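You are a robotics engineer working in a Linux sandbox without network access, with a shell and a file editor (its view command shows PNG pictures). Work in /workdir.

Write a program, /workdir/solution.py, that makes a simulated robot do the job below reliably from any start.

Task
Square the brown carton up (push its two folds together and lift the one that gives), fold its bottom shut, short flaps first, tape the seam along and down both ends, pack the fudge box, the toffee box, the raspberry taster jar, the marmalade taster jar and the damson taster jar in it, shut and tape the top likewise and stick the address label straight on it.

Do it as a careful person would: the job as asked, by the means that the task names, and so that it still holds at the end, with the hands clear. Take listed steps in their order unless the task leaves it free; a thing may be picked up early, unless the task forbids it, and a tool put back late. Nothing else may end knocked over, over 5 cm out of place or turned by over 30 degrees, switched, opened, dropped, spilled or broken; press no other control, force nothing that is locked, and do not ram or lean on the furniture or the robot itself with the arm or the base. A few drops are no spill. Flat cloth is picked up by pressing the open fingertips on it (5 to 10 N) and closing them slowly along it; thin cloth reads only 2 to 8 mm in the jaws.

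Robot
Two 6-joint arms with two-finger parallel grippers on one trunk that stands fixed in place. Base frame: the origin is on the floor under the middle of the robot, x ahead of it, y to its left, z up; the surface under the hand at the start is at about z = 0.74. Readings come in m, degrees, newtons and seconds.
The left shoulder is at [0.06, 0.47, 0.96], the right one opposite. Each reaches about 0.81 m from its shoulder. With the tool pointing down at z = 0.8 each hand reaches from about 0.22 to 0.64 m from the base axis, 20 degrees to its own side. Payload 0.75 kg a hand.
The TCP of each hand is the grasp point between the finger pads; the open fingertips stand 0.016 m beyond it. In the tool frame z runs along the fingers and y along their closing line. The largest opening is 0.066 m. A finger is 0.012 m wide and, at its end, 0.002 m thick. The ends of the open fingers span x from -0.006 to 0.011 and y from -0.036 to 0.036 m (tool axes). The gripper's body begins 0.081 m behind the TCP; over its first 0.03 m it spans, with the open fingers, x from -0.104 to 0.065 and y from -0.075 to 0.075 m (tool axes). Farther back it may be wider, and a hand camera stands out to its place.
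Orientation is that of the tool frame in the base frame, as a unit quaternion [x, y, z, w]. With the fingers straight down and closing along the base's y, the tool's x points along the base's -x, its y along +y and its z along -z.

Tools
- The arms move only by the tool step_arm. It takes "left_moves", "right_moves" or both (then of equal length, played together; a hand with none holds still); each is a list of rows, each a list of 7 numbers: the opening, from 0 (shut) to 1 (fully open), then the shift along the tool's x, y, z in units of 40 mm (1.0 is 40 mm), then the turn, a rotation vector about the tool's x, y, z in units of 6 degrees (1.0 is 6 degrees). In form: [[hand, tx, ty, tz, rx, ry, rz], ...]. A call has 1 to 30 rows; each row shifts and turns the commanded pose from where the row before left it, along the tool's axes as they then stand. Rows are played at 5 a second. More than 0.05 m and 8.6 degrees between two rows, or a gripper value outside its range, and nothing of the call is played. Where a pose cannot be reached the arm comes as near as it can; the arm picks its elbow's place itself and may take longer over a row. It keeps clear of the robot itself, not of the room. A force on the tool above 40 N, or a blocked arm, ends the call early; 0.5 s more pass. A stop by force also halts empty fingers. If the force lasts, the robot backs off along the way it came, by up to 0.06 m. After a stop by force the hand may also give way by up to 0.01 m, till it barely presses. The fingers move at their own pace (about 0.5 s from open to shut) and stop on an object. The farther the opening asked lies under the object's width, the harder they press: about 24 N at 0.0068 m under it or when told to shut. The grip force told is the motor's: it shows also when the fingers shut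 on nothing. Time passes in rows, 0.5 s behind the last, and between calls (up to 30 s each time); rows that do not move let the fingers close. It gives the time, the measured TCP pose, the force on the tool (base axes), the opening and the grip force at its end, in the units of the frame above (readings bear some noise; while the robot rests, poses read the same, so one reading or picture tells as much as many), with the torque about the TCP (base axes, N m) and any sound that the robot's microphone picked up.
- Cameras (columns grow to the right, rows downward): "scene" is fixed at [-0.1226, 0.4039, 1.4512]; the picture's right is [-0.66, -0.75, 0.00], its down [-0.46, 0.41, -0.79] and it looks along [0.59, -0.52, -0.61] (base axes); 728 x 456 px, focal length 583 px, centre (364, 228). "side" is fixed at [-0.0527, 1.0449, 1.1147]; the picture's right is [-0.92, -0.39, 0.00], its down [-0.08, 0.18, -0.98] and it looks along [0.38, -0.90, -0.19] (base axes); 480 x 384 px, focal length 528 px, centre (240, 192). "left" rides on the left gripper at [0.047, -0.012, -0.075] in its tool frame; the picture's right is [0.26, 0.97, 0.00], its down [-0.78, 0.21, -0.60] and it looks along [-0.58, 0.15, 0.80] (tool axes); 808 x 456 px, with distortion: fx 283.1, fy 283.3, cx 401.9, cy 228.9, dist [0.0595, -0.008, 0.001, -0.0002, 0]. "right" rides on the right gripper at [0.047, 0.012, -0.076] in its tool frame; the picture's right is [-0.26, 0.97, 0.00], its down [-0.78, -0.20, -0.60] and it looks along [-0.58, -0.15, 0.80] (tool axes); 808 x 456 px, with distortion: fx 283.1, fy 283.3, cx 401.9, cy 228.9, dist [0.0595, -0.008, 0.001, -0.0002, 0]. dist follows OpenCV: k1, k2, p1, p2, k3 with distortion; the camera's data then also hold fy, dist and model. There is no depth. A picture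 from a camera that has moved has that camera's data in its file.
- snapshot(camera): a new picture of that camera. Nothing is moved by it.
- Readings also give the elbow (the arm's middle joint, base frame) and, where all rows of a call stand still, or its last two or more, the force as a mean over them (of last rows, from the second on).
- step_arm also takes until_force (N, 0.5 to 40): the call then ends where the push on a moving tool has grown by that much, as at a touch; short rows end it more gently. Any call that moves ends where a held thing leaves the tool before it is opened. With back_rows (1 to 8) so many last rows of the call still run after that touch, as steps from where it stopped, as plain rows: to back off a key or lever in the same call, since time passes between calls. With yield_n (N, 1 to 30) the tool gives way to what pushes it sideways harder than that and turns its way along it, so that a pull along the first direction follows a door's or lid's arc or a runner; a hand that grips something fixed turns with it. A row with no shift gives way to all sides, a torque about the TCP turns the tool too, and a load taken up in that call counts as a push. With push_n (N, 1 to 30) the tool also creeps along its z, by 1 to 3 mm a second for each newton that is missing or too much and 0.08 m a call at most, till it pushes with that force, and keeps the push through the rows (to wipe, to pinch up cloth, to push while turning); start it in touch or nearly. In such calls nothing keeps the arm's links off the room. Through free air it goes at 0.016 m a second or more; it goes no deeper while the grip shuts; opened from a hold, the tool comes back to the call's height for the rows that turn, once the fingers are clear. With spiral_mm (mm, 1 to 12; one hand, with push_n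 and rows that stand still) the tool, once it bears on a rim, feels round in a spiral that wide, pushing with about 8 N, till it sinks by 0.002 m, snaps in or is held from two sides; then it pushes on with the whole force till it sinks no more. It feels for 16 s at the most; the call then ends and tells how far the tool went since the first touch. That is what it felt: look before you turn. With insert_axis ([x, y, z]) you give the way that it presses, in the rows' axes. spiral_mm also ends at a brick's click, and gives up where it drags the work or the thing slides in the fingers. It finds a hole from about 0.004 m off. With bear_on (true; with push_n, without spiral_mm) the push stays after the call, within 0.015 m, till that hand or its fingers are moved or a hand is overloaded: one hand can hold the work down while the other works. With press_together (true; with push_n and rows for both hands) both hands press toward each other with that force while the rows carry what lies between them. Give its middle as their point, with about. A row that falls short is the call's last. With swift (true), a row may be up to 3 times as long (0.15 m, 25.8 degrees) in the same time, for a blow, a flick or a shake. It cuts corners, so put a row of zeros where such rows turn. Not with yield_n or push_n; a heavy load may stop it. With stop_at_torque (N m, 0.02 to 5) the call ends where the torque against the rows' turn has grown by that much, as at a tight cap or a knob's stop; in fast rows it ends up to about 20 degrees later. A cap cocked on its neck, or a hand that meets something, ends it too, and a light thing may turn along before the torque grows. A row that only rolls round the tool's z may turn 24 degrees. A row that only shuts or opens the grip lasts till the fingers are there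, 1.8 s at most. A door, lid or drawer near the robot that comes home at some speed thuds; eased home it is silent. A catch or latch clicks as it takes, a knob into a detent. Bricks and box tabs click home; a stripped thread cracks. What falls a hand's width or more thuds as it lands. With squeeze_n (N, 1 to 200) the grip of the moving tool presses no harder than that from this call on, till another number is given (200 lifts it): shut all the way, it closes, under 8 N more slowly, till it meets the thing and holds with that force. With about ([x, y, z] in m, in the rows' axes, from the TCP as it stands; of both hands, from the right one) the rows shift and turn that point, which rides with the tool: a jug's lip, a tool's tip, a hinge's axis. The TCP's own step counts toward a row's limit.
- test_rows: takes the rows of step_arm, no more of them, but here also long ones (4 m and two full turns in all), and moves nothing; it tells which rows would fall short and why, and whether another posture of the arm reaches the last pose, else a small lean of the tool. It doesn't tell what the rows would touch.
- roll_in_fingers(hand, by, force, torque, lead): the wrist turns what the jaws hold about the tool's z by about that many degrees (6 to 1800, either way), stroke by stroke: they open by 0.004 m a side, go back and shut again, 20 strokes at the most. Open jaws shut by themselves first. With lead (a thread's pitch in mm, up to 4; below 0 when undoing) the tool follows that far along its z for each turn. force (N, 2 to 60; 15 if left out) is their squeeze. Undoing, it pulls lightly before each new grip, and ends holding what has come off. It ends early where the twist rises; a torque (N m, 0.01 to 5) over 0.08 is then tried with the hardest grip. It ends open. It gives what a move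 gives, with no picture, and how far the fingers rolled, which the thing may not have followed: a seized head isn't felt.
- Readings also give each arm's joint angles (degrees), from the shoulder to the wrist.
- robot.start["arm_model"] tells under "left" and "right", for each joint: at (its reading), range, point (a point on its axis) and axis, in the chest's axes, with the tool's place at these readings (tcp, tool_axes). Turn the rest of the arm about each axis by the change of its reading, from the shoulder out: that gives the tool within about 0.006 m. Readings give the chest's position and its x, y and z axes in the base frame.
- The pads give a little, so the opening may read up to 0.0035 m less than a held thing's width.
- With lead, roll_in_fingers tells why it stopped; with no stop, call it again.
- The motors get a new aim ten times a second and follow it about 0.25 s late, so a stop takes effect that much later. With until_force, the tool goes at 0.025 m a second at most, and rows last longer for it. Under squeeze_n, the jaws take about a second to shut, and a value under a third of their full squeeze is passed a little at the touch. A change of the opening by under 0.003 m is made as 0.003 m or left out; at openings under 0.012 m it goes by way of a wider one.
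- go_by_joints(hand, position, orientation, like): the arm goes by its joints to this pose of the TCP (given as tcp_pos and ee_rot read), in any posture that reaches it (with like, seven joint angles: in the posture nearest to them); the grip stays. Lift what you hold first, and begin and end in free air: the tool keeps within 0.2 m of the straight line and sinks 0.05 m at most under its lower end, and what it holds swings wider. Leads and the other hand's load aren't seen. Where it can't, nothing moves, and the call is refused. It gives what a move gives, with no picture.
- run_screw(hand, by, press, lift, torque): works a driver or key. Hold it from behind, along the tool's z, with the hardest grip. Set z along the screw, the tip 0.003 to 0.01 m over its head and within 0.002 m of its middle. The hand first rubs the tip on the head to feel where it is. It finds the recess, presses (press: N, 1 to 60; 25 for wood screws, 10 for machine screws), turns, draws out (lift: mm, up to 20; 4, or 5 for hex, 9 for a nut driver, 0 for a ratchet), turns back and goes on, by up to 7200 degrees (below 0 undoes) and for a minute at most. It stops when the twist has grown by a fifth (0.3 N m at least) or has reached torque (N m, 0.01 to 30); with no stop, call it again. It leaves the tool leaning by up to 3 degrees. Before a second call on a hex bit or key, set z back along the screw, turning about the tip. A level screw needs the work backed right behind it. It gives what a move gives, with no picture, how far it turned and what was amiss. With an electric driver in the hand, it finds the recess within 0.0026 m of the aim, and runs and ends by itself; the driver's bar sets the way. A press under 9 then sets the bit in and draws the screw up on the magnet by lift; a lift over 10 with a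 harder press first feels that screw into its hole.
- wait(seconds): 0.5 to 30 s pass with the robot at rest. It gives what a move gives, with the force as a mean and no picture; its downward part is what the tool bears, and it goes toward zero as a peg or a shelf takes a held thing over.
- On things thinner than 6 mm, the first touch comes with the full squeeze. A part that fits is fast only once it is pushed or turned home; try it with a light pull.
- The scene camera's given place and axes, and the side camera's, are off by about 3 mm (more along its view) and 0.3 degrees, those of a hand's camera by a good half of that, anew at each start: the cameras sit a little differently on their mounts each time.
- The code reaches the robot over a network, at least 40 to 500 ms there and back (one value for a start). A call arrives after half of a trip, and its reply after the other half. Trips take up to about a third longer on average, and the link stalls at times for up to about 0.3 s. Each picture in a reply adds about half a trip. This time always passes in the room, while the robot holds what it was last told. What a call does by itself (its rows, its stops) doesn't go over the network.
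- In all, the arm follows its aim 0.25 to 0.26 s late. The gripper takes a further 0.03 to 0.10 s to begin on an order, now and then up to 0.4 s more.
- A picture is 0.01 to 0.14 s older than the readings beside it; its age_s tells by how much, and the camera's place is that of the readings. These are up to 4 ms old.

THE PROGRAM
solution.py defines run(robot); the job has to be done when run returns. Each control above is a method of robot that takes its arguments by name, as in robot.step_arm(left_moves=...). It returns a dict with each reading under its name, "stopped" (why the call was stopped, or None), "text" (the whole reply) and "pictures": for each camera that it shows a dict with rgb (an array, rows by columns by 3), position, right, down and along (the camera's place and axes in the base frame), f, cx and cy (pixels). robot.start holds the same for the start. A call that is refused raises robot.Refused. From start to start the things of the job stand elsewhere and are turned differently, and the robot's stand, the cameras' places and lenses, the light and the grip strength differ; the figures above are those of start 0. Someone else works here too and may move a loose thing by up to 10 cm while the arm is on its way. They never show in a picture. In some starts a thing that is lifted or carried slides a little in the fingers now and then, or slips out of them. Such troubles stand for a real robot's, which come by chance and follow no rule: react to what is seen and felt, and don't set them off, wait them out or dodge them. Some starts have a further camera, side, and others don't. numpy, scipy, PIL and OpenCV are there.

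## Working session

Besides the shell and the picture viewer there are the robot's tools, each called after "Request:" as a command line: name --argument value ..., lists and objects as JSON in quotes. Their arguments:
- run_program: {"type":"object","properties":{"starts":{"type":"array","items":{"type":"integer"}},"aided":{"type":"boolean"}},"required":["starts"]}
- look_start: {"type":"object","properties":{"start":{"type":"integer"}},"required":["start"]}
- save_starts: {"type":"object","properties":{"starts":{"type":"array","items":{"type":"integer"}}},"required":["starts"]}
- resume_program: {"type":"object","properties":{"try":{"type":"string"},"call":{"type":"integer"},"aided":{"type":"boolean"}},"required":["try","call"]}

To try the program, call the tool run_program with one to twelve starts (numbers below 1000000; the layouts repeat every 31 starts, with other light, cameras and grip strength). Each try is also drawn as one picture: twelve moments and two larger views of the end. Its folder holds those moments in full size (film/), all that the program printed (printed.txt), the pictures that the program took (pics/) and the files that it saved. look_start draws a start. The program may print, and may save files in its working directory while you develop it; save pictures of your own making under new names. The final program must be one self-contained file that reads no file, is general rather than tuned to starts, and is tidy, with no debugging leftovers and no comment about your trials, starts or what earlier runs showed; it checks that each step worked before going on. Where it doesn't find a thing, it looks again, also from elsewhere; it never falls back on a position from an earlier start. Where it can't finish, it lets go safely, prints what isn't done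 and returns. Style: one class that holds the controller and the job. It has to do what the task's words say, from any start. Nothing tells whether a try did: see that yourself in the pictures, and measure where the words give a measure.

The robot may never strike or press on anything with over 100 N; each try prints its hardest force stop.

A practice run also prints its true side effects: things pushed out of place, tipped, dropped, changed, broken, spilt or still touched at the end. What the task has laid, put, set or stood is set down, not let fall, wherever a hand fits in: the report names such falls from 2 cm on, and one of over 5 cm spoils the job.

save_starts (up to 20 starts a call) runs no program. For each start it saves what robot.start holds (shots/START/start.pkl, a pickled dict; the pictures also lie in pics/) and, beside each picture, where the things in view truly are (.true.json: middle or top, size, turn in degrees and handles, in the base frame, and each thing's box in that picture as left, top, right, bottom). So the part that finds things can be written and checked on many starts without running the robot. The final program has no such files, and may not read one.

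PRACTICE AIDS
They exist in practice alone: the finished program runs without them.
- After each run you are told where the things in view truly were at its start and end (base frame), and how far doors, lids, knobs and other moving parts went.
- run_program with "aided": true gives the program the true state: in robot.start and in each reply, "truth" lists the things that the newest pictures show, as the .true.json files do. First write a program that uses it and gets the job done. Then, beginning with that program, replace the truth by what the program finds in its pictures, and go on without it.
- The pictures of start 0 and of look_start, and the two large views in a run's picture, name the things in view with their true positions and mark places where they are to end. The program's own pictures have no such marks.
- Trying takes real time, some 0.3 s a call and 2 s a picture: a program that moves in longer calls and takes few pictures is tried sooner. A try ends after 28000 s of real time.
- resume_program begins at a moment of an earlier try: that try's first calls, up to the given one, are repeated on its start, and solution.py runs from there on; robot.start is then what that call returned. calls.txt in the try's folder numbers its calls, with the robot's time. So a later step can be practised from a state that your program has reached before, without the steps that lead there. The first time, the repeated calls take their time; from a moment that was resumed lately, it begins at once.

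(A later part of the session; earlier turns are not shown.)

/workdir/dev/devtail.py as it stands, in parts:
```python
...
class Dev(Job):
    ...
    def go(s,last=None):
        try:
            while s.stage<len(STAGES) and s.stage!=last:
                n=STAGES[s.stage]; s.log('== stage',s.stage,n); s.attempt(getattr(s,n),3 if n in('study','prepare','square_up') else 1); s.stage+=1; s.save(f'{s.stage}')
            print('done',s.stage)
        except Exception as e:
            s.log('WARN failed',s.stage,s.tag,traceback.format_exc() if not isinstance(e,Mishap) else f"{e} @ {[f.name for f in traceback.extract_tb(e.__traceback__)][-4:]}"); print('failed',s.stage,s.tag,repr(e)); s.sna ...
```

```bash
cd /workdir && cat src/f_shut.py src/g_tape.py src/h_turn.py src/i_pack.py
```

```text
    # ---------------------------------------------------------------- folding the flaps shut

    def shut_short_flaps(self):
        """Both are bent well past level; then the right hand's open fingers hold the two down."""
        def both(angle, force=0.0):
            lean = np.interp(angle, [0, 90, 135], [35, 32, 19])
            return {h: self.push_aim(h, angle, 0.046, 0, self.tool(-5, SIDE[h] * lean, 0), 0.0, force) for h in HANDS}
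        self.travel(**both(-25))
        self.move(0.08, **both(-12))
        self.settle(*HANDS)
        self.mark('at short flaps')
        self.sweep(0.05, [both(0), *[both(angle, 5) for angle in range(15, 91, 15)]])
        self.mark('short')
        self.sweep(0.05, [both(angle, 5) for angle in (105, 120, 131)], hold=2)
        self.mark('short2')
        self.sweep(0.08, [both(110, 2), both(85), both(60)])
        self.mark('short3')
        R = self.tool(10, -10, 0)
        hold = Aim(self.on_carton(0.007, 0.01, -0.018) - R @ [0.003, 0, TIP], R, 1.0)
        self.move(left=shifted(self.aim['left'], self.way(0.07, 0, 0.03)), right=shifted(hold, Z * 0.05))
        self.settle('right')
        self.move(0.05, right=[hold._replace(push=-Z * 2), hold._replace(push=-Z * 6)])
        self.record_carton(self.rim, self.yaw, left=90, right=90)
        self.mark('handed over')

    def shut_near_flap(self, crease, lean):
        """The left hand breaks the crease with a pinch; the right one takes over and presses the flap down."""
        aside = self.way(0.06, 0, 0.015)

        def pinch(angle, grip, force=0):
            return self.pinch_aim('near', angle, 0.054, 0.07, self.tool(0, lean, 90), grip, -Z * force)

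        def push(angle, force=0):
            return self.push_aim('near', angle, 0.06, -0.012, self.tool(-22, -32, -42), 0.0, force)
        self.travel(left=shifted(pinch(0, 0.8), aside))
        self.move(0.08, left=pinch(0, 0.8))
        self.settle('left')
        self.grip('left', 0)
        self.mark('pinched')
        self.move(0.05, left=[pinch(a, 0, 4) for a in np.linspace(0, crease, 7)[1:]])
        self.mark('creased')
        right = self.aim['right']._replace(push=(0, 0, 0))
        self.move(0.1, right=[shifted(right, Z * 0.02), shifted(right, Z * 0.1), shifted(push(crease - 6), Z * 0.06), push(crease - 12)])
        self.move(0.05, right=push(crease, 5), left=pinch(crease, 0))
        self.mark('taken over')
        self.grip('left', 0.2)
        self.move(0.1, left=shifted(pinch(crease, 0.2), aside))
        self.move(0.05, right=[push(55, 7), push(75, 7), push(90, 16)])
        self.record_carton(self.rim, self.yaw, near=90)
        self.mark('near shut')

    def shut_far_flap(self):
        """The left hand draws the last flap in and ends astride the seam."""
        def pull(angle, radius, force=0, down=0):
            aim = self.pull_aim('far', angle, radius, 0.06, self.tool(max(0, -angle) * 0.4, 25, -90), force)
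            return aim._replace(push=aim.push - Z * down)
        self.travel(left=shifted(pull(-18, 0.056), Z * 0.05))
        self.move(0.08, left=pull(-15, 0.056))
        self.mark('at far')
        self.move(0.05, left=[pull(0, 0.056), pull(15, 0.054, 6, 4), pull(45, 0.05, 7, 3), pull(70, 0.047, 8), pull(90, 0.042, 12)])
        self.move(0.08, left=self.aim['left']._replace(push=-Z * 16),
                  right=shifted(self.aim['right'], self.way(-0.04, -0.04, 0.07), push=(0, 0, 0)))
        self.record_carton(self.rim, self.yaw, far=90)
        self.mark('shut')

    def shut(self):
        self.shut_short_flaps()
        self.shut_near_flap(*((30, 60) if self.packed else (48, 68)))
        self.shut_far_flap()

    # ---------------------------------------------------------------- taping

    def hold_gun(self, twist=0.0):
        """Notes how the gun lies in the right hand; it twists about the edge of the fingertips."""
        seat = frame([sin(GUN_TILT + 4), 0, -cos(GUN_TILT + 4)], x=X).T
        points = (np.vstack([ROLLER, GUN]) - HANDLE) @ seat.T
        points = (points - Z * TIP / 2) @ turn(X, twist).T + Z * TIP / 2
        self.gun_axes, self.contact['right'], self.load['right'] = turn(X, twist) @ seat, points[0], points[1:]

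    def over_gun(self, up, grip):
        """The hand above the gun's place. It tilts as it rises, or its wrist would come straight."""
        home = self.gun_home
        return Aim(home.p + Z * up, turn(np.cross(Z, home.p - shoulder('right')), -up * 130) @ home.R, grip)

    def gun_grasp(self):
        (place, yaw), tool = self.places['tape gun'], frame([sin(GUN_TILT), 0, -cos(GUN_TILT)], x=X)
        grasps = [Aim(np.r_[place, TABLE + 0.029] + turn(Z, yaw) @ HANDLE, turn(Z, yaw + askew) @ tool, 0.9) for askew in (0, -3, 3, -6, -9, 6)]
        return max(grasps, key=lambda aim: min(6, leeway(inverse('right', aim.p, aim.R))))

    def take_gun(self):
        for _ in range(3):
            self.gun_home = self.gun_grasp()
            self.travel(right=self.over_gun(0.07, 1.0))
            if self.locate('tape gun', 'right', from_here=True) < 0.015:
                break
        self.gun_home = self.gun_grasp()
        self.travel(right=self.over_gun(0.06, 0.9))
        self.move(0.08, right=self.gun_home)
        self.settle('right')
        self.grip('right', 0)
        self.gun_width = self.width('right')
        self.check(abs(self.gun_width - 0.022) < 0.003, 'the tape gun is not in the fingers')
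        self.held['right'] = 'tape gun'
        self.hold_gun()
        self.move(0.08, right=self.over_gun(0.08, 0.0))
        self.mark('gun taken')

    def gun_aim(self, along, up, lean):
        """The roller's middle over the seam; a positive lean points the nose along it."""
        R = turn(Z, self.yaw) @ turn(X, lean) @ np.column_stack([-Z, -Y, -X]) @ self.gun_axes.T
        return Aim(self.on_carton(along, 0, up) - R @ self.contact['right'], R, 0.0)

    def heard(self):
        return self.reading['text'].partition('heard:')[2].partition('\n')[0]

    def dab(self, places, normal, force, sense):
        """Presses the roller on place after place (along, up, lean); rolled under load, the gun would slip.

        It still twists a little, the way that `sense` tells, and prises the jaws apart by as much."""
        press, sunk = force * (normal - Z * 0.3 * (1 + normal[2])), 0.0
        for place in places:
            for _ in range(3):
                aim = shifted(self.gun_aim(*place), normal * sunk, push=press / 12)
                self.move(0.05, hold=2, right=[aim, aim, aim._replace(push=press)])
                self.note(place)
                meant = aim.p + aim.R @ self.contact['right']
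                self.hold_gun(sense * 6.5 * max(0.0, (self.width('right') - self.gun_width) * 1000 - 0.1) ** 0.72)
                astray = self.point('right', self.contact['right']) - meant
                sunk = np.clip(sunk + astray @ normal, -0.015, 0.01)
                self.move(right=aim)
                if abs(astray @ normal) < 0.004 and abs(astray[2]) < 0.009:
                    break
        self.move(0.05, right=shifted(self.aim['right'], -normal * 0.006, push=(0, 0, 0)))

    def tape_seam(self):
        end, along = LENGTH / 2 + 0.014, self.way(1, 0, 0)
        self.travel(right=self.gun_aim(-end - 0.04, -0.045, 56))
        self.move(0.05, right=self.gun_aim(-end - 0.01, -0.05, 56))
        self.settle('right')
        self.dab([(-end, up, 57) for up in np.linspace(-0.05, -0.006, 5)], along, 6, 1)
        self.mark('first end')
        self.move(0.05, right=[self.gun_aim(*place) for place in (
            (-end - 0.004, 0.018, 40), (-0.1, 0.022, 15), (-0.099, 0.02, -10))])
        self.settle('right')
        self.dab([(a, 0.011, -10) for a in np.linspace(-0.099, -0.055, 5)], -Z, 9, 1)
        self.mark('begun')
        left, beside = self.aim['left']._replace(push=(0, 0, 0)), self.push_aim('far', 90, 0.02, 0.03, self.tool(32, 10, 0), 0.0)
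        self.move(left=[left, shifted(left, self.way(0.03, 0, 0.04)), shifted(left, self.way(0.03, 0.08, 0.04)),
                        shifted(beside, Z * 0.04), beside, beside._replace(push=-Z * 10)])
        self.dab([(a, 0.011, -10) for a in np.linspace(-0.043, 0.097, 13)], -Z, 9, 1)
        self.mark('top')
        self.move(0.05, right=[self.gun_aim(*place) for place in (
            (0.11, 0.02, -25), (end + 0.01, 0.014, -48), (end + 0.008, -0.004, -68))])
        self.settle('right')
        self.dab([(end, up, -69 - up * 150) for up in np.linspace(-0.004, -0.048, 5)], -along, 6, -1)
        self.mark('last end')
        self.move(0.08, right=[self.gun_aim(*place) for place in ((end + 0.02, -0.02, -50), (end + 0.035, 0.04, -15), (0.1, 0.08, 0))])
        self.hold_gun()
        left = self.aim['left']._replace(push=(0, 0, 0))
        self.move(left=[left, shifted(left, self.way(0, 0.02, 0.06))])

    def return_gun(self):
        """Lays the gun down where it was; its nose touches first, and it turns level in the fingers."""
        home = self.gun_home._replace(grip=0.0)
        self.travel(right=self.over_gun(0.08, 0.0))
        self.move(0.08, right=self.over_gun(0.03, 0.0))
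        self.settle('right')
        self.move(0.03, right=home, hold=2)
        self.mark('gun down')
        self.let_go('right', 0.8)
        self.move(0.08, right=self.over_gun(0.08, 0.9))

    def tape(self):
        self.take_gun()
        self.tape_seam()
        self.return_gun()
        self.locate('tape gun', 'right', from_here=True)
        self.mark('taped')

    # ---------------------------------------------------------------- turning the carton

    def square_on(self):
        """Turns the standing carton until its short walls face the hands, and pushes it to where it is turned over."""
        wall, steep = self.rim - Z * 0.06, (56, 50)
        self.travel(**self.clamp_aims(wall + Z * 0.03, self.yaw, 0, steep, 0.04))
        self.move(0.08, **self.clamp_aims(wall, self.yaw, 0, steep, 0.012))
        self.sweep(0.08, [self.clamp_aims(wall, yaw, 0, steep, force=3) for yaw in (self.yaw, *np.linspace(self.yaw, 0, 6))], hold=1)
        wall[1] = self.turning[1]
        self.move(0.08, hold=1, **self.clamp_aims(wall, 0, 0, steep, force=3))
        self.sweep(0.08, [self.clamp_aims(wall, 0, 0, steep), self.clamp_aims(wall + Z * 0.02, 0, 0, steep, 0.04)])
        self.record_carton(wall + Z * 0.06, 0)
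        self.mark('square on')

    def turn_over(self):
        """Clamps the taped carton by its short walls, rolls it in the air and sets it down for packing."""
        wall, yaw, high = self.rim - Z * 0.068, self.yaw, 0.905
        aloft, down = np.r_[PACKING + (self.turning - PACKING) / 2, high], np.r_[PACKING, TABLE + 0.071]
        self.travel(**self.clamp_aims(wall + Z * 0.02, yaw, 180, (-8, -8), 0.04))
        self.move(0.08, **self.clamp_aims(wall, yaw, 180, (-8, -8), 0.012))
        self.settle(*HANDS)
        self.sweep(0.04, [self.clamp_aims(wall, yaw, 180, (-8, -8), force=force) for force in (0, 11)], hold=1)
        self.check_clamp()
        self.mark('clamped')
        self.sweep(0.08, [self.clamp_aims(wall + Z * 0.03, yaw, 180, (-4, -4), force=11), self.clamp_aims(aloft, 0, 180, force=11)])
        self.mark('aloft')
        self.sweep(0.08, [self.clamp_aims(aloft, 0, pitch, force=11) for pitch in (135, 90, 45, 0)])
        self.mark('rolled')
        self.move(0.08, **self.clamp_aims(down + Z * 0.015, 0, 0, (6, 6), force=11))
        self.settle(*HANDS)
        self.move(0.03, hold=1, **self.clamp_aims(down, 0, 0, (8, 8), force=11))
        self.mark('down')
        self.sweep(0.05, [self.clamp_aims(down, 0, 0, (8, 8)), self.clamp_aims(down + Z * 0.02, 0, 0, (15, 15), 0.035)])
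        self.record_carton(np.r_[PACKING, UPRIGHT], 0, **dict.fromkeys(FLAPS, 0))
        self.keep_out = []
        self.mark('upright')

    def astride(self, angle, inner, force=0.0):
        """A hand astride each long flap; the pad of its inner finger bends it out, or that of the outer one in."""
        aims = {}
        for h, flap in (('left', 'far'), ('right', 'near')):
            R, out = self.tool(0, SIDE[h] * 33, -SIDE[h] * 90), turn(Z, self.yaw) @ FLAPS[flap][0]
            on_edge = angle > 0 if inner else angle < 0
            point, normal = self.on_flap(flap, angle, FLAP if on_edge else 0.06, SIDE[h] * 0.018)
            point = point - normal * BOARD * inner + R[:, 2] * (FLAP - 0.06) * on_edge
            side = np.sign(R[:, 1] @ out) * (-1 if inner else 1)
            aims[h] = Aim(point - R @ [0.003, side * 0.6 * SPAN / 2, TIP], R, 0.6, normal * force * (1 if inner else -1))
        return aims

    def flare(self):
        """Folds both long flaps out of the hands' way."""
        self.travel(**{h: shifted(a, Z * 0.05) for h, a in self.astride(13, True).items()})
        self.move(0.08, **self.astride(13, True))
        self.settle(*HANDS)
        self.mark('astride')
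        self.sweep(0.05, [self.astride(0, True), *[self.astride(a, True, 5) for a in np.linspace(-15, -45, 3)]])
        self.mark('half')
        self.sweep(0.05, [self.astride(a, True, 5) for a in np.linspace(-60, -85, 3)], hold=3)
        self.mark('out')
        self.sweep(0.08, [self.astride(-65, True), self.astride(-35, True)])
        self.move(**{h: shifted(self.aim[h], Z * 0.05) for h in HANDS})
        self.record_carton(self.rim, self.yaw, **FLARED)
        self.mark('flared')

    def unflare(self):
        self.travel(**{h: shifted(a, Z * 0.05) for h, a in self.astride(-62, False).items()})
        self.move(0.08, **{h: shifted(a, (a.p - self.rim) * [0.08, 0.08, 0]) for h, a in self.astride(-50, False).items()})
        self.mark('outside')
        self.sweep(0.05, [self.astride(-45, False), *[self.astride(a, False, 4) for a in np.linspace(-30, 24, 5)]], hold=2)
        self.mark('in')
        self.sweep(0.08, [self.astride(15, False), self.long_flaps(0.6)])
        self.record_carton(self.rim, self.yaw, far=0, near=0)
        self.mark('unflared')

    def long_flaps(self, grip):
        return {h: self.pinch_aim(flap, 0, 0.055, SIDE[h] * 0.018, self.tool(0, SIDE[h] * 33, -SIDE[h] * 90), grip)
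                for h, flap in (('left', 'far'), ('right', 'near'))}

    def straddle(self):
        self.travel(**{h: shifted(aim, Z * 0.05) for h, aim in self.long_flaps(0.8).items()})
        self.settle(*HANDS, within=0.003)
        self.move(0.08, **self.long_flaps(0.8))

    def shift_carton(self):
        """With a hand astride each long flap, draws the carton to where the gun reaches its seam."""
        start, first, poses = self.rim, self.yaw, []
        self.settle(*HANDS)
        self.move(hold=3, **self.long_flaps(0.0))
        self.mark('gripped')
        for t in np.linspace(0, 1, 7):
            self.rim, self.yaw = start + np.r_[TAPING - start[:2], 0] * t, first + (TAPING_YAW - first) * t
            poses.append(self.long_flaps(0.0))
        self.sweep(0.08, [{h: shifted(a, Z * 0.003) for h, a in pose.items()} for pose in poses] + poses[-1:])
        self.settle(*HANDS)
        self.move(hold=2, **self.long_flaps(0.6))
        self.move(**{h: shifted(self.aim[h], Z * 0.05) for h in HANDS})
        self.record_carton(self.rim, self.yaw)
        self.mark('shifted')

    # ---------------------------------------------------------------- packing

    def pack_next(self):
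        """The boxes go in first. The hand enters midway between the short flaps and leans to bring a box to the end."""
        due = [name for name in self.unpacked() if GOODS[name] is not JAR] or self.unpacked()
        if all(map(self.hard_to_pack, due)):
            self.arrange(lambda name: name in due and all(map(self.hard_to_pack, due)))
        self.locate_carton()
        grasps = {name: self.packing_grasp(name, *self.places[name]) for name in due}
        name = max(due, key=lambda name: grasps[name].ease)
        hand, (along, across, tilt, lean), (_, width, height) = grasps[name].hand, self.slot(name), GOODS[name].size
        self.pick(name, hand, tilt)
        middle = self.upright_aim(self.on_carton(0, across, -0.035), self.yaw, tilt, 0.0)
        R = turn(self.way(0, 1, 0), lean) @ middle.R
        tips = self.on_carton(along, across, FLOOR + (height - HOLD) * cos(lean) + width / 2 * abs(sin(lean)))
        self.put(hand, Aim(tips - R @ [0.003, 0, TIP], R, 0.0), [self.above(hand, middle, up) for up in (0.14, 0.09, 0.04, 0)])
        self.packed.append(name)
        del self.blocks[name]
        self.mark('packed')
```

```bash
cd /workdir && cat src/j_label.py src/k_main.py dev/devtail.py dev/b.sh dev/all.sh
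```

```text
    # ---------------------------------------------------------------- the label

    @staticmethod
    def label_aim(bend, yaw, swing, grip):
        """The left hand on the label's near third, which it turns up; `bend` is where that third ends."""
        R = turn(Z, yaw) @ frame([cos(30), 0, -sin(30)], x=Y)
        return Aim(bend - R[:, 2] * 0.018 - R @ turn(Y, swing) @ [0.003, 0, TIP], R @ turn(Y, swing), grip)

    def peel_aims(self, swing):
        """Before the label, at it, and drawing it off."""
        place, yaw = self.places['label']
        along = turn(Z, yaw) @ X
        at = self.label_aim(np.r_[place, FEEDER - 0.003] - along * LABEL[0] / 6, yaw, swing, 0.55)
        return [shifted(at, Z * 0.05 - along * 0.045), shifted(at, Z * 0.004 - along * 0.03), at,
                *(shifted(at, Z * up - along * back, grip=0.0) for back, up in ((0.02, 0.02), (0.05, 0.06), (0.07, 0.11)))]

    def lay_aim(self, slope, swing):
        """The label's far edge on the far flap, the label sloping up from there to the hand."""
        free = LABEL[0] * 2 / 3
        return self.label_aim(self.on_carton(free * cos(slope) - LABEL[0] / 2, 0.036, 0.003 + free * sin(slope)), self.yaw - 90, swing, 0.0)

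    def label_ease(self, swing):
        laying = [shifted(self.lay_aim(47, swing), Z * 0.04), self.lay_aim(47, swing), self.lay_aim(0, swing)]
        return min(self.ease('left', self.peel_aims(swing), self.obstacles('label')), self.ease('left', laying, self.obstacles('carton')), 0.7)

    def make_room(self):
        """Pushes the carton away from the label as far as the left hand needs to take that."""
        rim, options = self.rim, []
        for way in (0, 0.03, 0.05, 0.07):
            self.record_carton(rim - self.way(0, way, 0), self.yaw)
            options += [(self.label_ease(swing) - abs(swing) / 150 - way * 3, way) for swing in SWINGS]
        self.record_carton(rim, self.yaw)
        way, touch = max(options)[1], self.push_aim('far', 0, -0.03, 0, self.tool(25, 20, 0), 1.0)
        if way:
            self.travel(left=shifted(touch, self.way(0, 0.02, 0.06)))
            self.move(0.06, hold=1, left=[shifted(touch, self.way(0, 0.015, 0)), touch, shifted(touch, -self.way(0, way, 0), push=-self.way(0, 4, 0))])
            self.move(left=[shifted(touch, self.way(0, 0.02 - way, up)) for up in (0, 0.06)])
            self.record_carton(rim - self.way(0, way, 0), self.yaw)
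            self.locate_carton()
            self.debug('DBG nudged', way)

    def press_label(self, along, force=0.0, up=0.0):
        R = self.tool(0, -15, 90)
        return Aim(self.on_carton(along, 0.036, 0.002 + up) - R @ [0.003, 0, TIP], R, 0.7, -Z * force)

    def stick_label(self):
        self.locate('label', 'left')
        self.locate_carton()
        self.make_room()
        swing = max(SWINGS, key=lambda swing: self.label_ease(swing) - abs(swing) / 150)
        self.debug('swing', swing, round(self.label_ease(swing), 2))
        above, before, at, *peel = self.peel_aims(swing)
        self.travel(left=above)
        self.move(0.08, left=before)
        self.settle('left')
        self.move(0.05, left=at)
        self.settle('left')
        self.mark('at label')
        self.grip('left', 0)
        self.held['left'] = 'address label'
        self.load['left'] = shell((-0.04, 0.04), (-0.03, 0.03), (TIP, 0.11), 0.04)
        self.move(0.04, left=peel)
        self.mark('peeled')
        self.travel(left=shifted(self.lay_aim(47, swing), Z * 0.04))
        self.settle('left')
        self.move(0.04, left=[self.lay_aim(slope, swing) for slope in (47, 35, 24, 12, 0)])
        self.settle('left')
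        self.load['left'] = np.empty((0, 3))
        self.mark('laid')
        self.travel(right=self.press_label(-0.038, up=0.04))
        for along in (-0.038, -0.005):
            self.move(0.05, hold=2, right=[self.press_label(along, up=0.015), self.press_label(along), self.press_label(along, 8)])
            if along < -0.01:
                self.move(0.05, right=[self.press_label(along), self.press_label(along, up=0.015)])
        self.let_go('left', 0.25)
        left = self.aim['left']
        self.move(0.03, left=[shifted(left, self.way(0.02, 0, 0)), shifted(left, self.way(0.06, 0, 0.005))])
        self.move(0.05, hold=2, right=[self.press_label(*stop) for stop in ((-0.005,), (-0.005, 0, 0.03), (0.04, 0, 0.03), (0.04,), (0.04, 8))])
        self.move(0.08, right=[self.press_label(0.04), self.press_label(0.04, up=0.06)], left=shifted(self.aim['left'], Z * 0.04))
        self.mark('labelled')

    # ---------------------------------------------------------------- the job

    def recover(self, mishap):
        """Backs the hands off, and looks for what they have lost."""
        print(f'{mishap}; trying again')
        lost = [name for h, name in self.held.items() if name in GOODS and abs(self.width(h) - GOODS[name].size[1]) > 0.006]
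        for hand in HANDS:
            if self.held[hand] in lost:
                self.record(self.held[hand], self.pose(hand)[0], 0)
            if self.held[hand] in (None, *lost):
                self.let_go(hand, min(1.0, self.aim[hand].grip + 0.8))
            aim = self.aim[hand]._replace(push=(0, 0, 0))
            if aim.p[2] < 0.95:
                self.move(0.08, **{hand: [shifted(aim, -aim.R[:, 2] * 0.02), self.above(hand, shifted(aim, -aim.R[:, 2] * 0.02), 0.05)]})
        for name in lost:
            self.locate(name, *HANDS)

    def attempt(self, step, tries=3):
        for _ in range(tries - 1):
            try:
                return step()
            except Mishap as mishap:
                self.recover(mishap)
        return step()

    def prepare(self):
        self.choose_workplace()
        self.slide_flat()
        self.keep_out = [self.workplace]
        self.arrange(self.hard_to_pack)

    def square_up(self):
        self.slide_flat()
        self.open_flat()

    def shut_bottom(self):
        self.locate_carton('far', 'near')
        self.straddle()
        self.shift_carton()
        self.locate_carton()
        self.shut()

    def turn_upright(self):
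        self.locate_carton()
        self.square_on()
        self.locate_carton()
        self.turn_over()

    def open_wide(self):
        self.locate_carton('far', 'near')
        self.flare()
        self.locate_carton(*FLAPS)

    def pack(self):
        while self.unpacked():
            self.attempt(self.pack_next, 5)

    def shut_top(self):
        self.locate_carton('far', 'near')
        self.unflare()
        self.shift_carton()
        self.locate_carton()
        self.shut()

    def withdraw(self):
        self.travel(**{h: self.rest_aim(h) for h in HANDS})

# ------------------------------------------------------------------ dev harness
import pickle, os, sys, time, traceback
sys.path.insert(0,'/workdir/dev')
np.set_printoptions(suppress=True,precision=4,linewidth=200)
STAGES='study prepare square_up stand_up shut_bottom tape turn_upright open_wide pack shut_top tape stick_label withdraw'.split()
TN={'tape gun':'red tape gun','label':'address label','carton':'brown carton'}
def mm(v): return str(np.round(np.asarray(v)*1000).astype(int).tolist()).replace(' ','')
class Count:
    def __init__(s,robot): s.sounds=''; s.r=robot; s.n=0; s.start=robot.start; s.Refused=robot.Refused; s.truth={t['name']:t for t in robot.start.get('truth',[])}; s.fresh={}
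    def __getattr__(s,name):
        f=getattr(s.r,name)
        def g(**kw):
            s.n+=1; r=f(**kw)
            if name=='snapshot': T={t['name']:t for t in r.get('truth',[])}; s.truth.update(T); s.fresh.update(T)
            elif name=='step_arm':
                s.fresh={}; s.sounds+=r['text'].partition('heard:')[2].partition('\n')[0].replace(' ','')+'.'
                ex=[l for l in r['text'].split('\n') if l and not l.startswith(('time','left_','right_','chest','left joints','right joints','heard: rip','heard: snap','stops so far'))]
                if ex: s.job.log('   !',' '.join(ex)[:200])
            return r
        return g
class Dev(Job):
    cams={}; keep=(); shift=np.zeros(2); cheat=True; stage=0; stop=None
    def __init__(s,robot,ck=None):
        s.mock=type(robot).__name__=='Mock'
        if ck: robot.start=dict(robot.start,**{k:v for k,v in pickle.load(open(f'/workdir/runs/{ck.split("/")[0]}/first.pkl','rb')).items()}) if not s.mock else robot.start
        elif not s.mock: pickle.dump({k:robot.start[k] for k in ('pictures','arm_model')},open('first.pkl','wb'))
        super().__init__(Count(robot)); s.robot.job=s; s.tag=''
        if ck:
            d=pickle.load(open(f'/workdir/runs/{ck}.ck','rb')); s.robot.n=d.pop('calls'); s.robot.truth=d.pop('truth')
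            for k,v in d.items(): setattr(s,k,s.thaw(v))
            if s.mock: robot.set(s.command,s.aim); s.reading=robot.read()
        if s.mock: robot.job=s
    def log(s,*a):
        t=f"{s.robot.n} {s.reading['time']:.0f}s "+' '.join(map(str,a))
        if s.mock: print(t)
        else: open('log.txt','a').write(t+'\n')
    debug=log
    def freeze(s,v):
        if isinstance(v,tuple) and hasattr(v,'_fields'): return ('@',type(v).__name__,[s.freeze(x) for x in v])
        if isinstance(v,dict): return {k:s.freeze(x) for k,x in v.items()}
        if isinstance(v,list): return [s.freeze(x) for x in v]
        return v
    def thaw(s,v):
        if isinstance(v,tuple) and len(v)==3 and isinstance(v[0],str) and v[0]=='@': return globals()[v[1]](*[s.thaw(x) for x in v[2]])
        if isinstance(v,dict): return {k:s.thaw(x) for k,x in v.items()}
        if isinstance(v,list): return [s.thaw(x) for x in v]
        return v
    def save(s,name):
        if s.mock: return
        d={k:s.freeze(v) for k,v in s.__dict__.items() if k not in('robot','mock','cams','keep','cheat','stop','last')}; d['calls']=s.robot.n; d['truth']=s.robot.truth
        pickle.dump(d,open(name+'.ck','wb')); s.log('CK',name)
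    def keep_views(s,name,views,**more):
        if not s.mock: pickle.dump(dict(views=[tuple(v) for v in views],truth=dict(s.robot.fresh or s.robot.truth),shift=s.shift,**more),open(name+'.views','wb'))
    def snap(s,*cams):
        for c in cams: s.robot.snapshot(camera=c)
    def mark(s,tag):
        s.tag=tag; o=tag
        if s.mock: return
        for h in HANDS: o+=f" {h[0]}{mm(s.point(h,s.contact[h]))} b{mm(s.behind(h))}"+(f" w{s.width(h)*1000:.1f}" if 0.002<s.width(h)<0.064 else '')
        s.snap(*s.cams.get(tag,s.cams.get('*',())))
        T=s.robot.fresh; o+=' |'
        for n,t in sorted(T.items()):
            if 'now' in t and 'carton' in n and abs(t['now'])>0.9 and 'back wall' not in n: o+=f" {'w' if 'wall' in n else ''.join(w[0] for w in n.split()[2:4])}={t['now']:.0f}"
        c=T.get('brown carton')
        if c: o+=f" c{mm(c['centre'])} y{c['yaw']:.0f} t{c['tilt']}"
        s.log(o,s.robot.sounds.strip('.').upper() if s.robot.sounds.strip('.') else ''); s.robot.sounds=''
        if tag in s.keep: s.save(f"{s.stage}_{tag.replace(' ','_')}")
    def note(s,place): pass
    # ---- perception against the truth
    def true_pose(s,name,kind,T):
        t=T.get(TN.get(name,name))
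        if kind=='standing':
            t=T.get('brown carton inside')
            return t and (np.array(t['top'][:2])+s.shift,t['yaw']%180-90)
        if not t: return None
        c,y=np.array(t['centre'][:2])+s.shift,t['yaw']
        if name in('label','carton'): y=y%180-90
        if kind=='flat': c=c-turn(Z,y)[:2,1]*0.075
        return c,y
    def study(s):
        if not s.mock:
            super().study(); T=s.robot.truth
            if T:
                s.shift=np.zeros(2); e=[s.places[n][0]-s.true_pose(n,'',T)[0] for n in GOODS if n in T]; s.shift=np.median(e,0); s.log('shift',mm(s.shift),mm(np.array(e)-s.shift))
            return
        L=pickle.load(open('/workdir/dev/layouts.pkl','rb'))[s.robot.r.i]
        for n,(c,y) in L.items(): s.record(n.replace('flat ',''),c,y)
        x=max(0.69,max(L[n][0][0] for n in GOODS)+0.055); s.blocks['leaflet']=[slab((x,1),(-0.4,0.0),(TABLE,1.05))]
        G=GRID; s.room=np.minimum(np.minimum(G[...,0]-max(0.2,L['flat carton'][0][0]-0.2),G[...,1]+0.5),np.hypot(G[...,0]-0.61,G[...,1]-L['label'][0][1]-0.33)-0.11)
        s.travel(**{h:Aim(*forward(h,np.radians(SURVEY[-1])),1.0) for h in HANDS})
    def calibrate(s,views):
        views=super().calibrate(views); s.keep_views('survey',views,mount=s.mount); s.log('calibrated',*[np.degrees(s.offset[h]).round(1) for h in HANDS]); return views
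    def pictures(s,*cameras):
        if s.mock: s.follow({h:[s.aim[h]] for h in HANDS if h in cameras}); return []
        s.last=super().pictures(*cameras); return s.last
    def find(s,name,model,target,yaw,turns,hands,from_here=False):
        if s.mock:
            if not from_here: s.travel(**{h:s.view_aim(h,target,0) for h in hands})
            return Fit(np.array(target[:2]),s.places[name][1] if name in GOODS else yaw,1,1,1),[]
        kind='' if name!='carton' else 'flat' if model is MODELS['carton'] else 'tube' if len(model.blocks)==4 else 'standing'
        try: found,views=super().find(name,model,target,yaw,turns,hands,from_here)
        except Mishap:
            s.keep_views(f'find{s.robot.n:04}',s.last,name=name,kind=kind,model=s.freeze(model),guess=(target,yaw,turns),flaps=s.flaps); s.log('WARN not found',name); raise
        s.keep_views(f'find{s.robot.n:04}',views,name=name,kind=kind,model=s.freeze(model),guess=(target,yaw,turns),flaps=s.flaps)
        tr=s.true_pose(name,kind,s.robot.fresh); o=f"find {name[:9]} {kind} moved{mm(found.place-target[:2])} q{np.round(found[2:],2)}"
        if tr:
            e,ey=found.place-tr[0],(found.yaw-tr[1]+90)%180-90 if turns else 0; o+=f" err{mm(e)} {ey:.1f}"
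            if np.linalg.norm(e)>0.008 or abs(ey)>4:
                o='WARN '+o
                if s.cheat and kind!='tube': found=found._replace(place=tr[0],yaw=tr[1])
        s.log(o); return found,views
    def locate_carton(s,*flaps):
        if s.mock: return s.find('carton',None,s.rim-Z*0.02,s.yaw,0,HANDS)
        super().locate_carton(*flaps)
        if flaps: s.log('  flaps',s.flaps,mm(s.rim),round(s.yaw,1),{''.join(w[0] for w in n.split()[2:4]):round(t['now']) for n,t in s.robot.fresh.items() if 'flap' in n})
    def locate_tube(s):
        if s.mock: return s.find('carton',None,np.r_[s.places['tube'][0],TABLE+0.1],0,0,HANDS)
        super().locate_tube(); tr=s.true_pose('carton','tube',s.robot.fresh); s.log('  tube',s.opened,s.robot.fresh.get('brown carton left wall',{}).get('now'),tr and mm(s.places['tube'][0]-tr[0]))
    def check(s,condition,complaint):
        if s.mock and 'in the fingers' in complaint: return
        super().check(condition,complaint)
    def pose(s,h): return s.aim[h][:2] if s.mock and hasattr(s,'aim') else super().pose(h)
    def carry(s,name,w):
        a=s.places[name][0]; r=super().carry(name,w)
        if r: s.log('carried',name[:3],w,mm(a/10),mm(s.places[name][0]/10))
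        return r
    def drag(s,name,w):
        a=s.places[name][0]; r=super().drag(name,w)
        if r: s.log('dragged',name[:3],w,mm(a/10),mm(s.places[name][0]/10))
        return r
    def recover(s,mishap):
        s.log('WARN recover',s.tag,mishap); s.snap('scene')
        if s.mock: raise mishap
        super().recover(mishap)
    def pack_next(s):
        super().pack_next()
        if not s.mock:
            s.snap('scene'); s.log('  goods',*[f"{n[:3]}{mm(turn(Z,s.yaw).T@(np.array(t['centre'])+np.r_[s.shift,0]-s.rim))}y{t['yaw']:.0f}t{t['tilt']}" for n,t in s.robot.fresh.items() if n in s.packed])
    def go(s,last=None):
        try:
            while s.stage<len(STAGES) and s.stage!=last:
                n=STAGES[s.stage]; s.log('== stage',s.stage,n); s.attempt(getattr(s,n),3 if n in('study','prepare','square_up') else 1); s.stage+=1; s.save(f'{s.stage}')
            print('done',s.stage)
        except Exception as e:
            s.log('WARN failed',s.stage,s.tag,traceback.format_exc() if not isinstance(e,Mishap) else f"{e} @ {[f.name for f in traceback.extract_tb(e.__traceback__)][-4:]}"); print('failed',s.stage,s.tag,repr(e)); s.snap('scene','left','right')
#!/bin/sh
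# dev build: src + harness + stdin, then a dry run on the starts given
cd /workdir; cat src/*.py dev/devtail.py > solution.py; cat >> solution.py; [ $# -gt 0 ] && python3 dev/mock2.py "$@" 2>&1 | tail -40; true
cd /workdir; python3 dev/mock2.py $(seq 0 2 30) > /tmp/m0 2>&1 & python3 dev/mock2.py $(seq 1 2 30) > /tmp/m1 2>&1; wait; cat /tmp/m0 /tmp/m1 | sort -n | cut -c1-330
```

```bash
cd /workdir && cat > /tmp/full.py <<'EOF'
def run(robot):
    d=Dev(robot); d.cams={'*':('scene',)}; d.go()
EOF
export OMP_NUM_THREADS=1 OPENBLAS_NUM_THREADS=1; sh dev/b.sh 0 6 12 20 < /tmp/full.py | cut -c1-300; cat dev/mock2.py | head -80
```

```text
0 done 13 929 s swing 0 0.7 carries 5
6 done 13 904 s dragged fud 3 [63,-19] [57,-20] DBG nudged 0.03 swing 10 0.7 carries 3
12 done 13 939 s dragged tof 3 [63,-12] [57,-18] dragged fud 2 [60,8] [59,6] swing 0 0.7 carries 4
20 done 13 917 s dragged fud 3 [64,9] [55,16] swing 0 0.7 carries 3
"""kinematic dry run of solution.py"""
import sys,os,pickle,runpy,glob,json,io,contextlib; sys.path.insert(0,'/workdir/dev')
import numpy as np
G=runpy.run_path('/workdir/solution.py'); fw,inv,exp,HANDS=G['forward'],G['inverse'],G['exp'],G['HANDS']
class Mock:
    mock=True
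    class Refused(Exception): pass
    def __init__(s,i):
        s.start=pickle.load(open(f'/workdir/shots/{i}/start.pkl','rb')); s.t=0; s.n=0; s.i=i; s.near={}
        s.T=[t for f in glob.glob(f'/workdir/shots/{i}/pics/*.true.json') for t in json.load(open(f))['things']]; s.start['truth']=s.T
        s.q={h:np.radians(np.delete(s.start[h+'_joint angles'],2)) for h in HANDS}; s.w={h:0.0659 for h in HANDS}
    def set(s,q,aim): s.q=dict(q); s.T=[]
    def read(s):
        r={'stopped':None,'text':'','time':round(s.t,1),'truth':s.T,'pictures':{}}
        for h in HANDS: r.update({h+'_wrist_force':[0,0,0],h+'_moment':[0,0,0],h+'_width':s.w[h],h+'_gripper_force':0,h+'_joint angles':list(np.insert(np.degrees(s.q[h]),2,0))})
        return r
    def step_arm(s,**kw):
        s.n+=1
        for h in HANDS:
            rows=kw.get(h+'_moves') or []; assert len(rows)<=30
            for row in rows:
                p,R=fw(h,s.q[h]); t=np.array(row[1:4])*0.04; w=np.radians(row[4:7])*6
                assert np.linalg.norm(t)<=0.05 and np.degrees(np.linalg.norm(w))<=8.6 and 0<=row[0]<=1,('row too long',row)
                q=inv(h,p+R@t,R@exp(w))
                if G['leeway'](q)<-2: s.near.setdefault((s.job.stage,s.job.tag,h[0],'LIMIT'),-1)
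                elif np.abs(q-s.q[h]).max()>0.5: s.near.setdefault((s.job.stage,s.job.tag,h[0],'JUMP'),-1)
                if q is not None: s.q[h]=q
                s.w[h]=row[0]*0.0659
        j=s.job; aq={h:inv(h,*j.aim[h][:2]) for h in HANDS}
        if all(q is not None for q in aq.values()):
            def near(h,n,d):
                if d<0.002: k=(j.stage,j.tag,h[0],n[:6]); s.near[k]=min(s.near.get(k,1),round(d*1000))
            near('both','arms',j.apart('left',aq['left'],aq['right'])+0.02)
            for h in HANDS:
                for n,b in j.blocks.items():
                    if n not in('table','carton','leaflet',*j.held.values()) and np.linalg.norm(b[0].centre[:2]-j.aim[h].p[:2])>(0.04 if n in G['GOODS'] else 0) and not(n=='label' and j.stage==11) and not (n=='tape gun' and j.stage in(5,10)): near(h,n,j.clearance(h,aq[h],j.aim[h].grip,b))
        s.t+=0.7+0.2*max(len(kw.get(h+'_moves') or []) for h in HANDS); return s.read()
    def wait(s,seconds): return s.read()
    def snapshot(s,camera): return {'pictures':{camera:s.start['pictures'].get(camera)},'truth':s.T,'text':'','stopped':None}
os.chdir('/tmp'); verbose=sys.argv[1]=='-v'
for i in map(int,sys.argv[1+verbose:]):
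    buf=io.StringIO(); m=Mock(i)
    with contextlib.redirect_stdout(buf): G['run'](m)
    L=buf.getvalue().split('\n')
    if verbose: print('\n'.join(L))
    print(i,L[-2][:60],round(m.t),'s',*[l.split(' ',2)[2] for l in L if any(k in l for k in('dragged','WARN','DBG','swing'))],'carries',sum('carried' in l for l in L),*[f"{k[0]}/{k[1]}/{k[2]}/{k[3]}{v}" for k,v in m.near.items()],flush=True)
```

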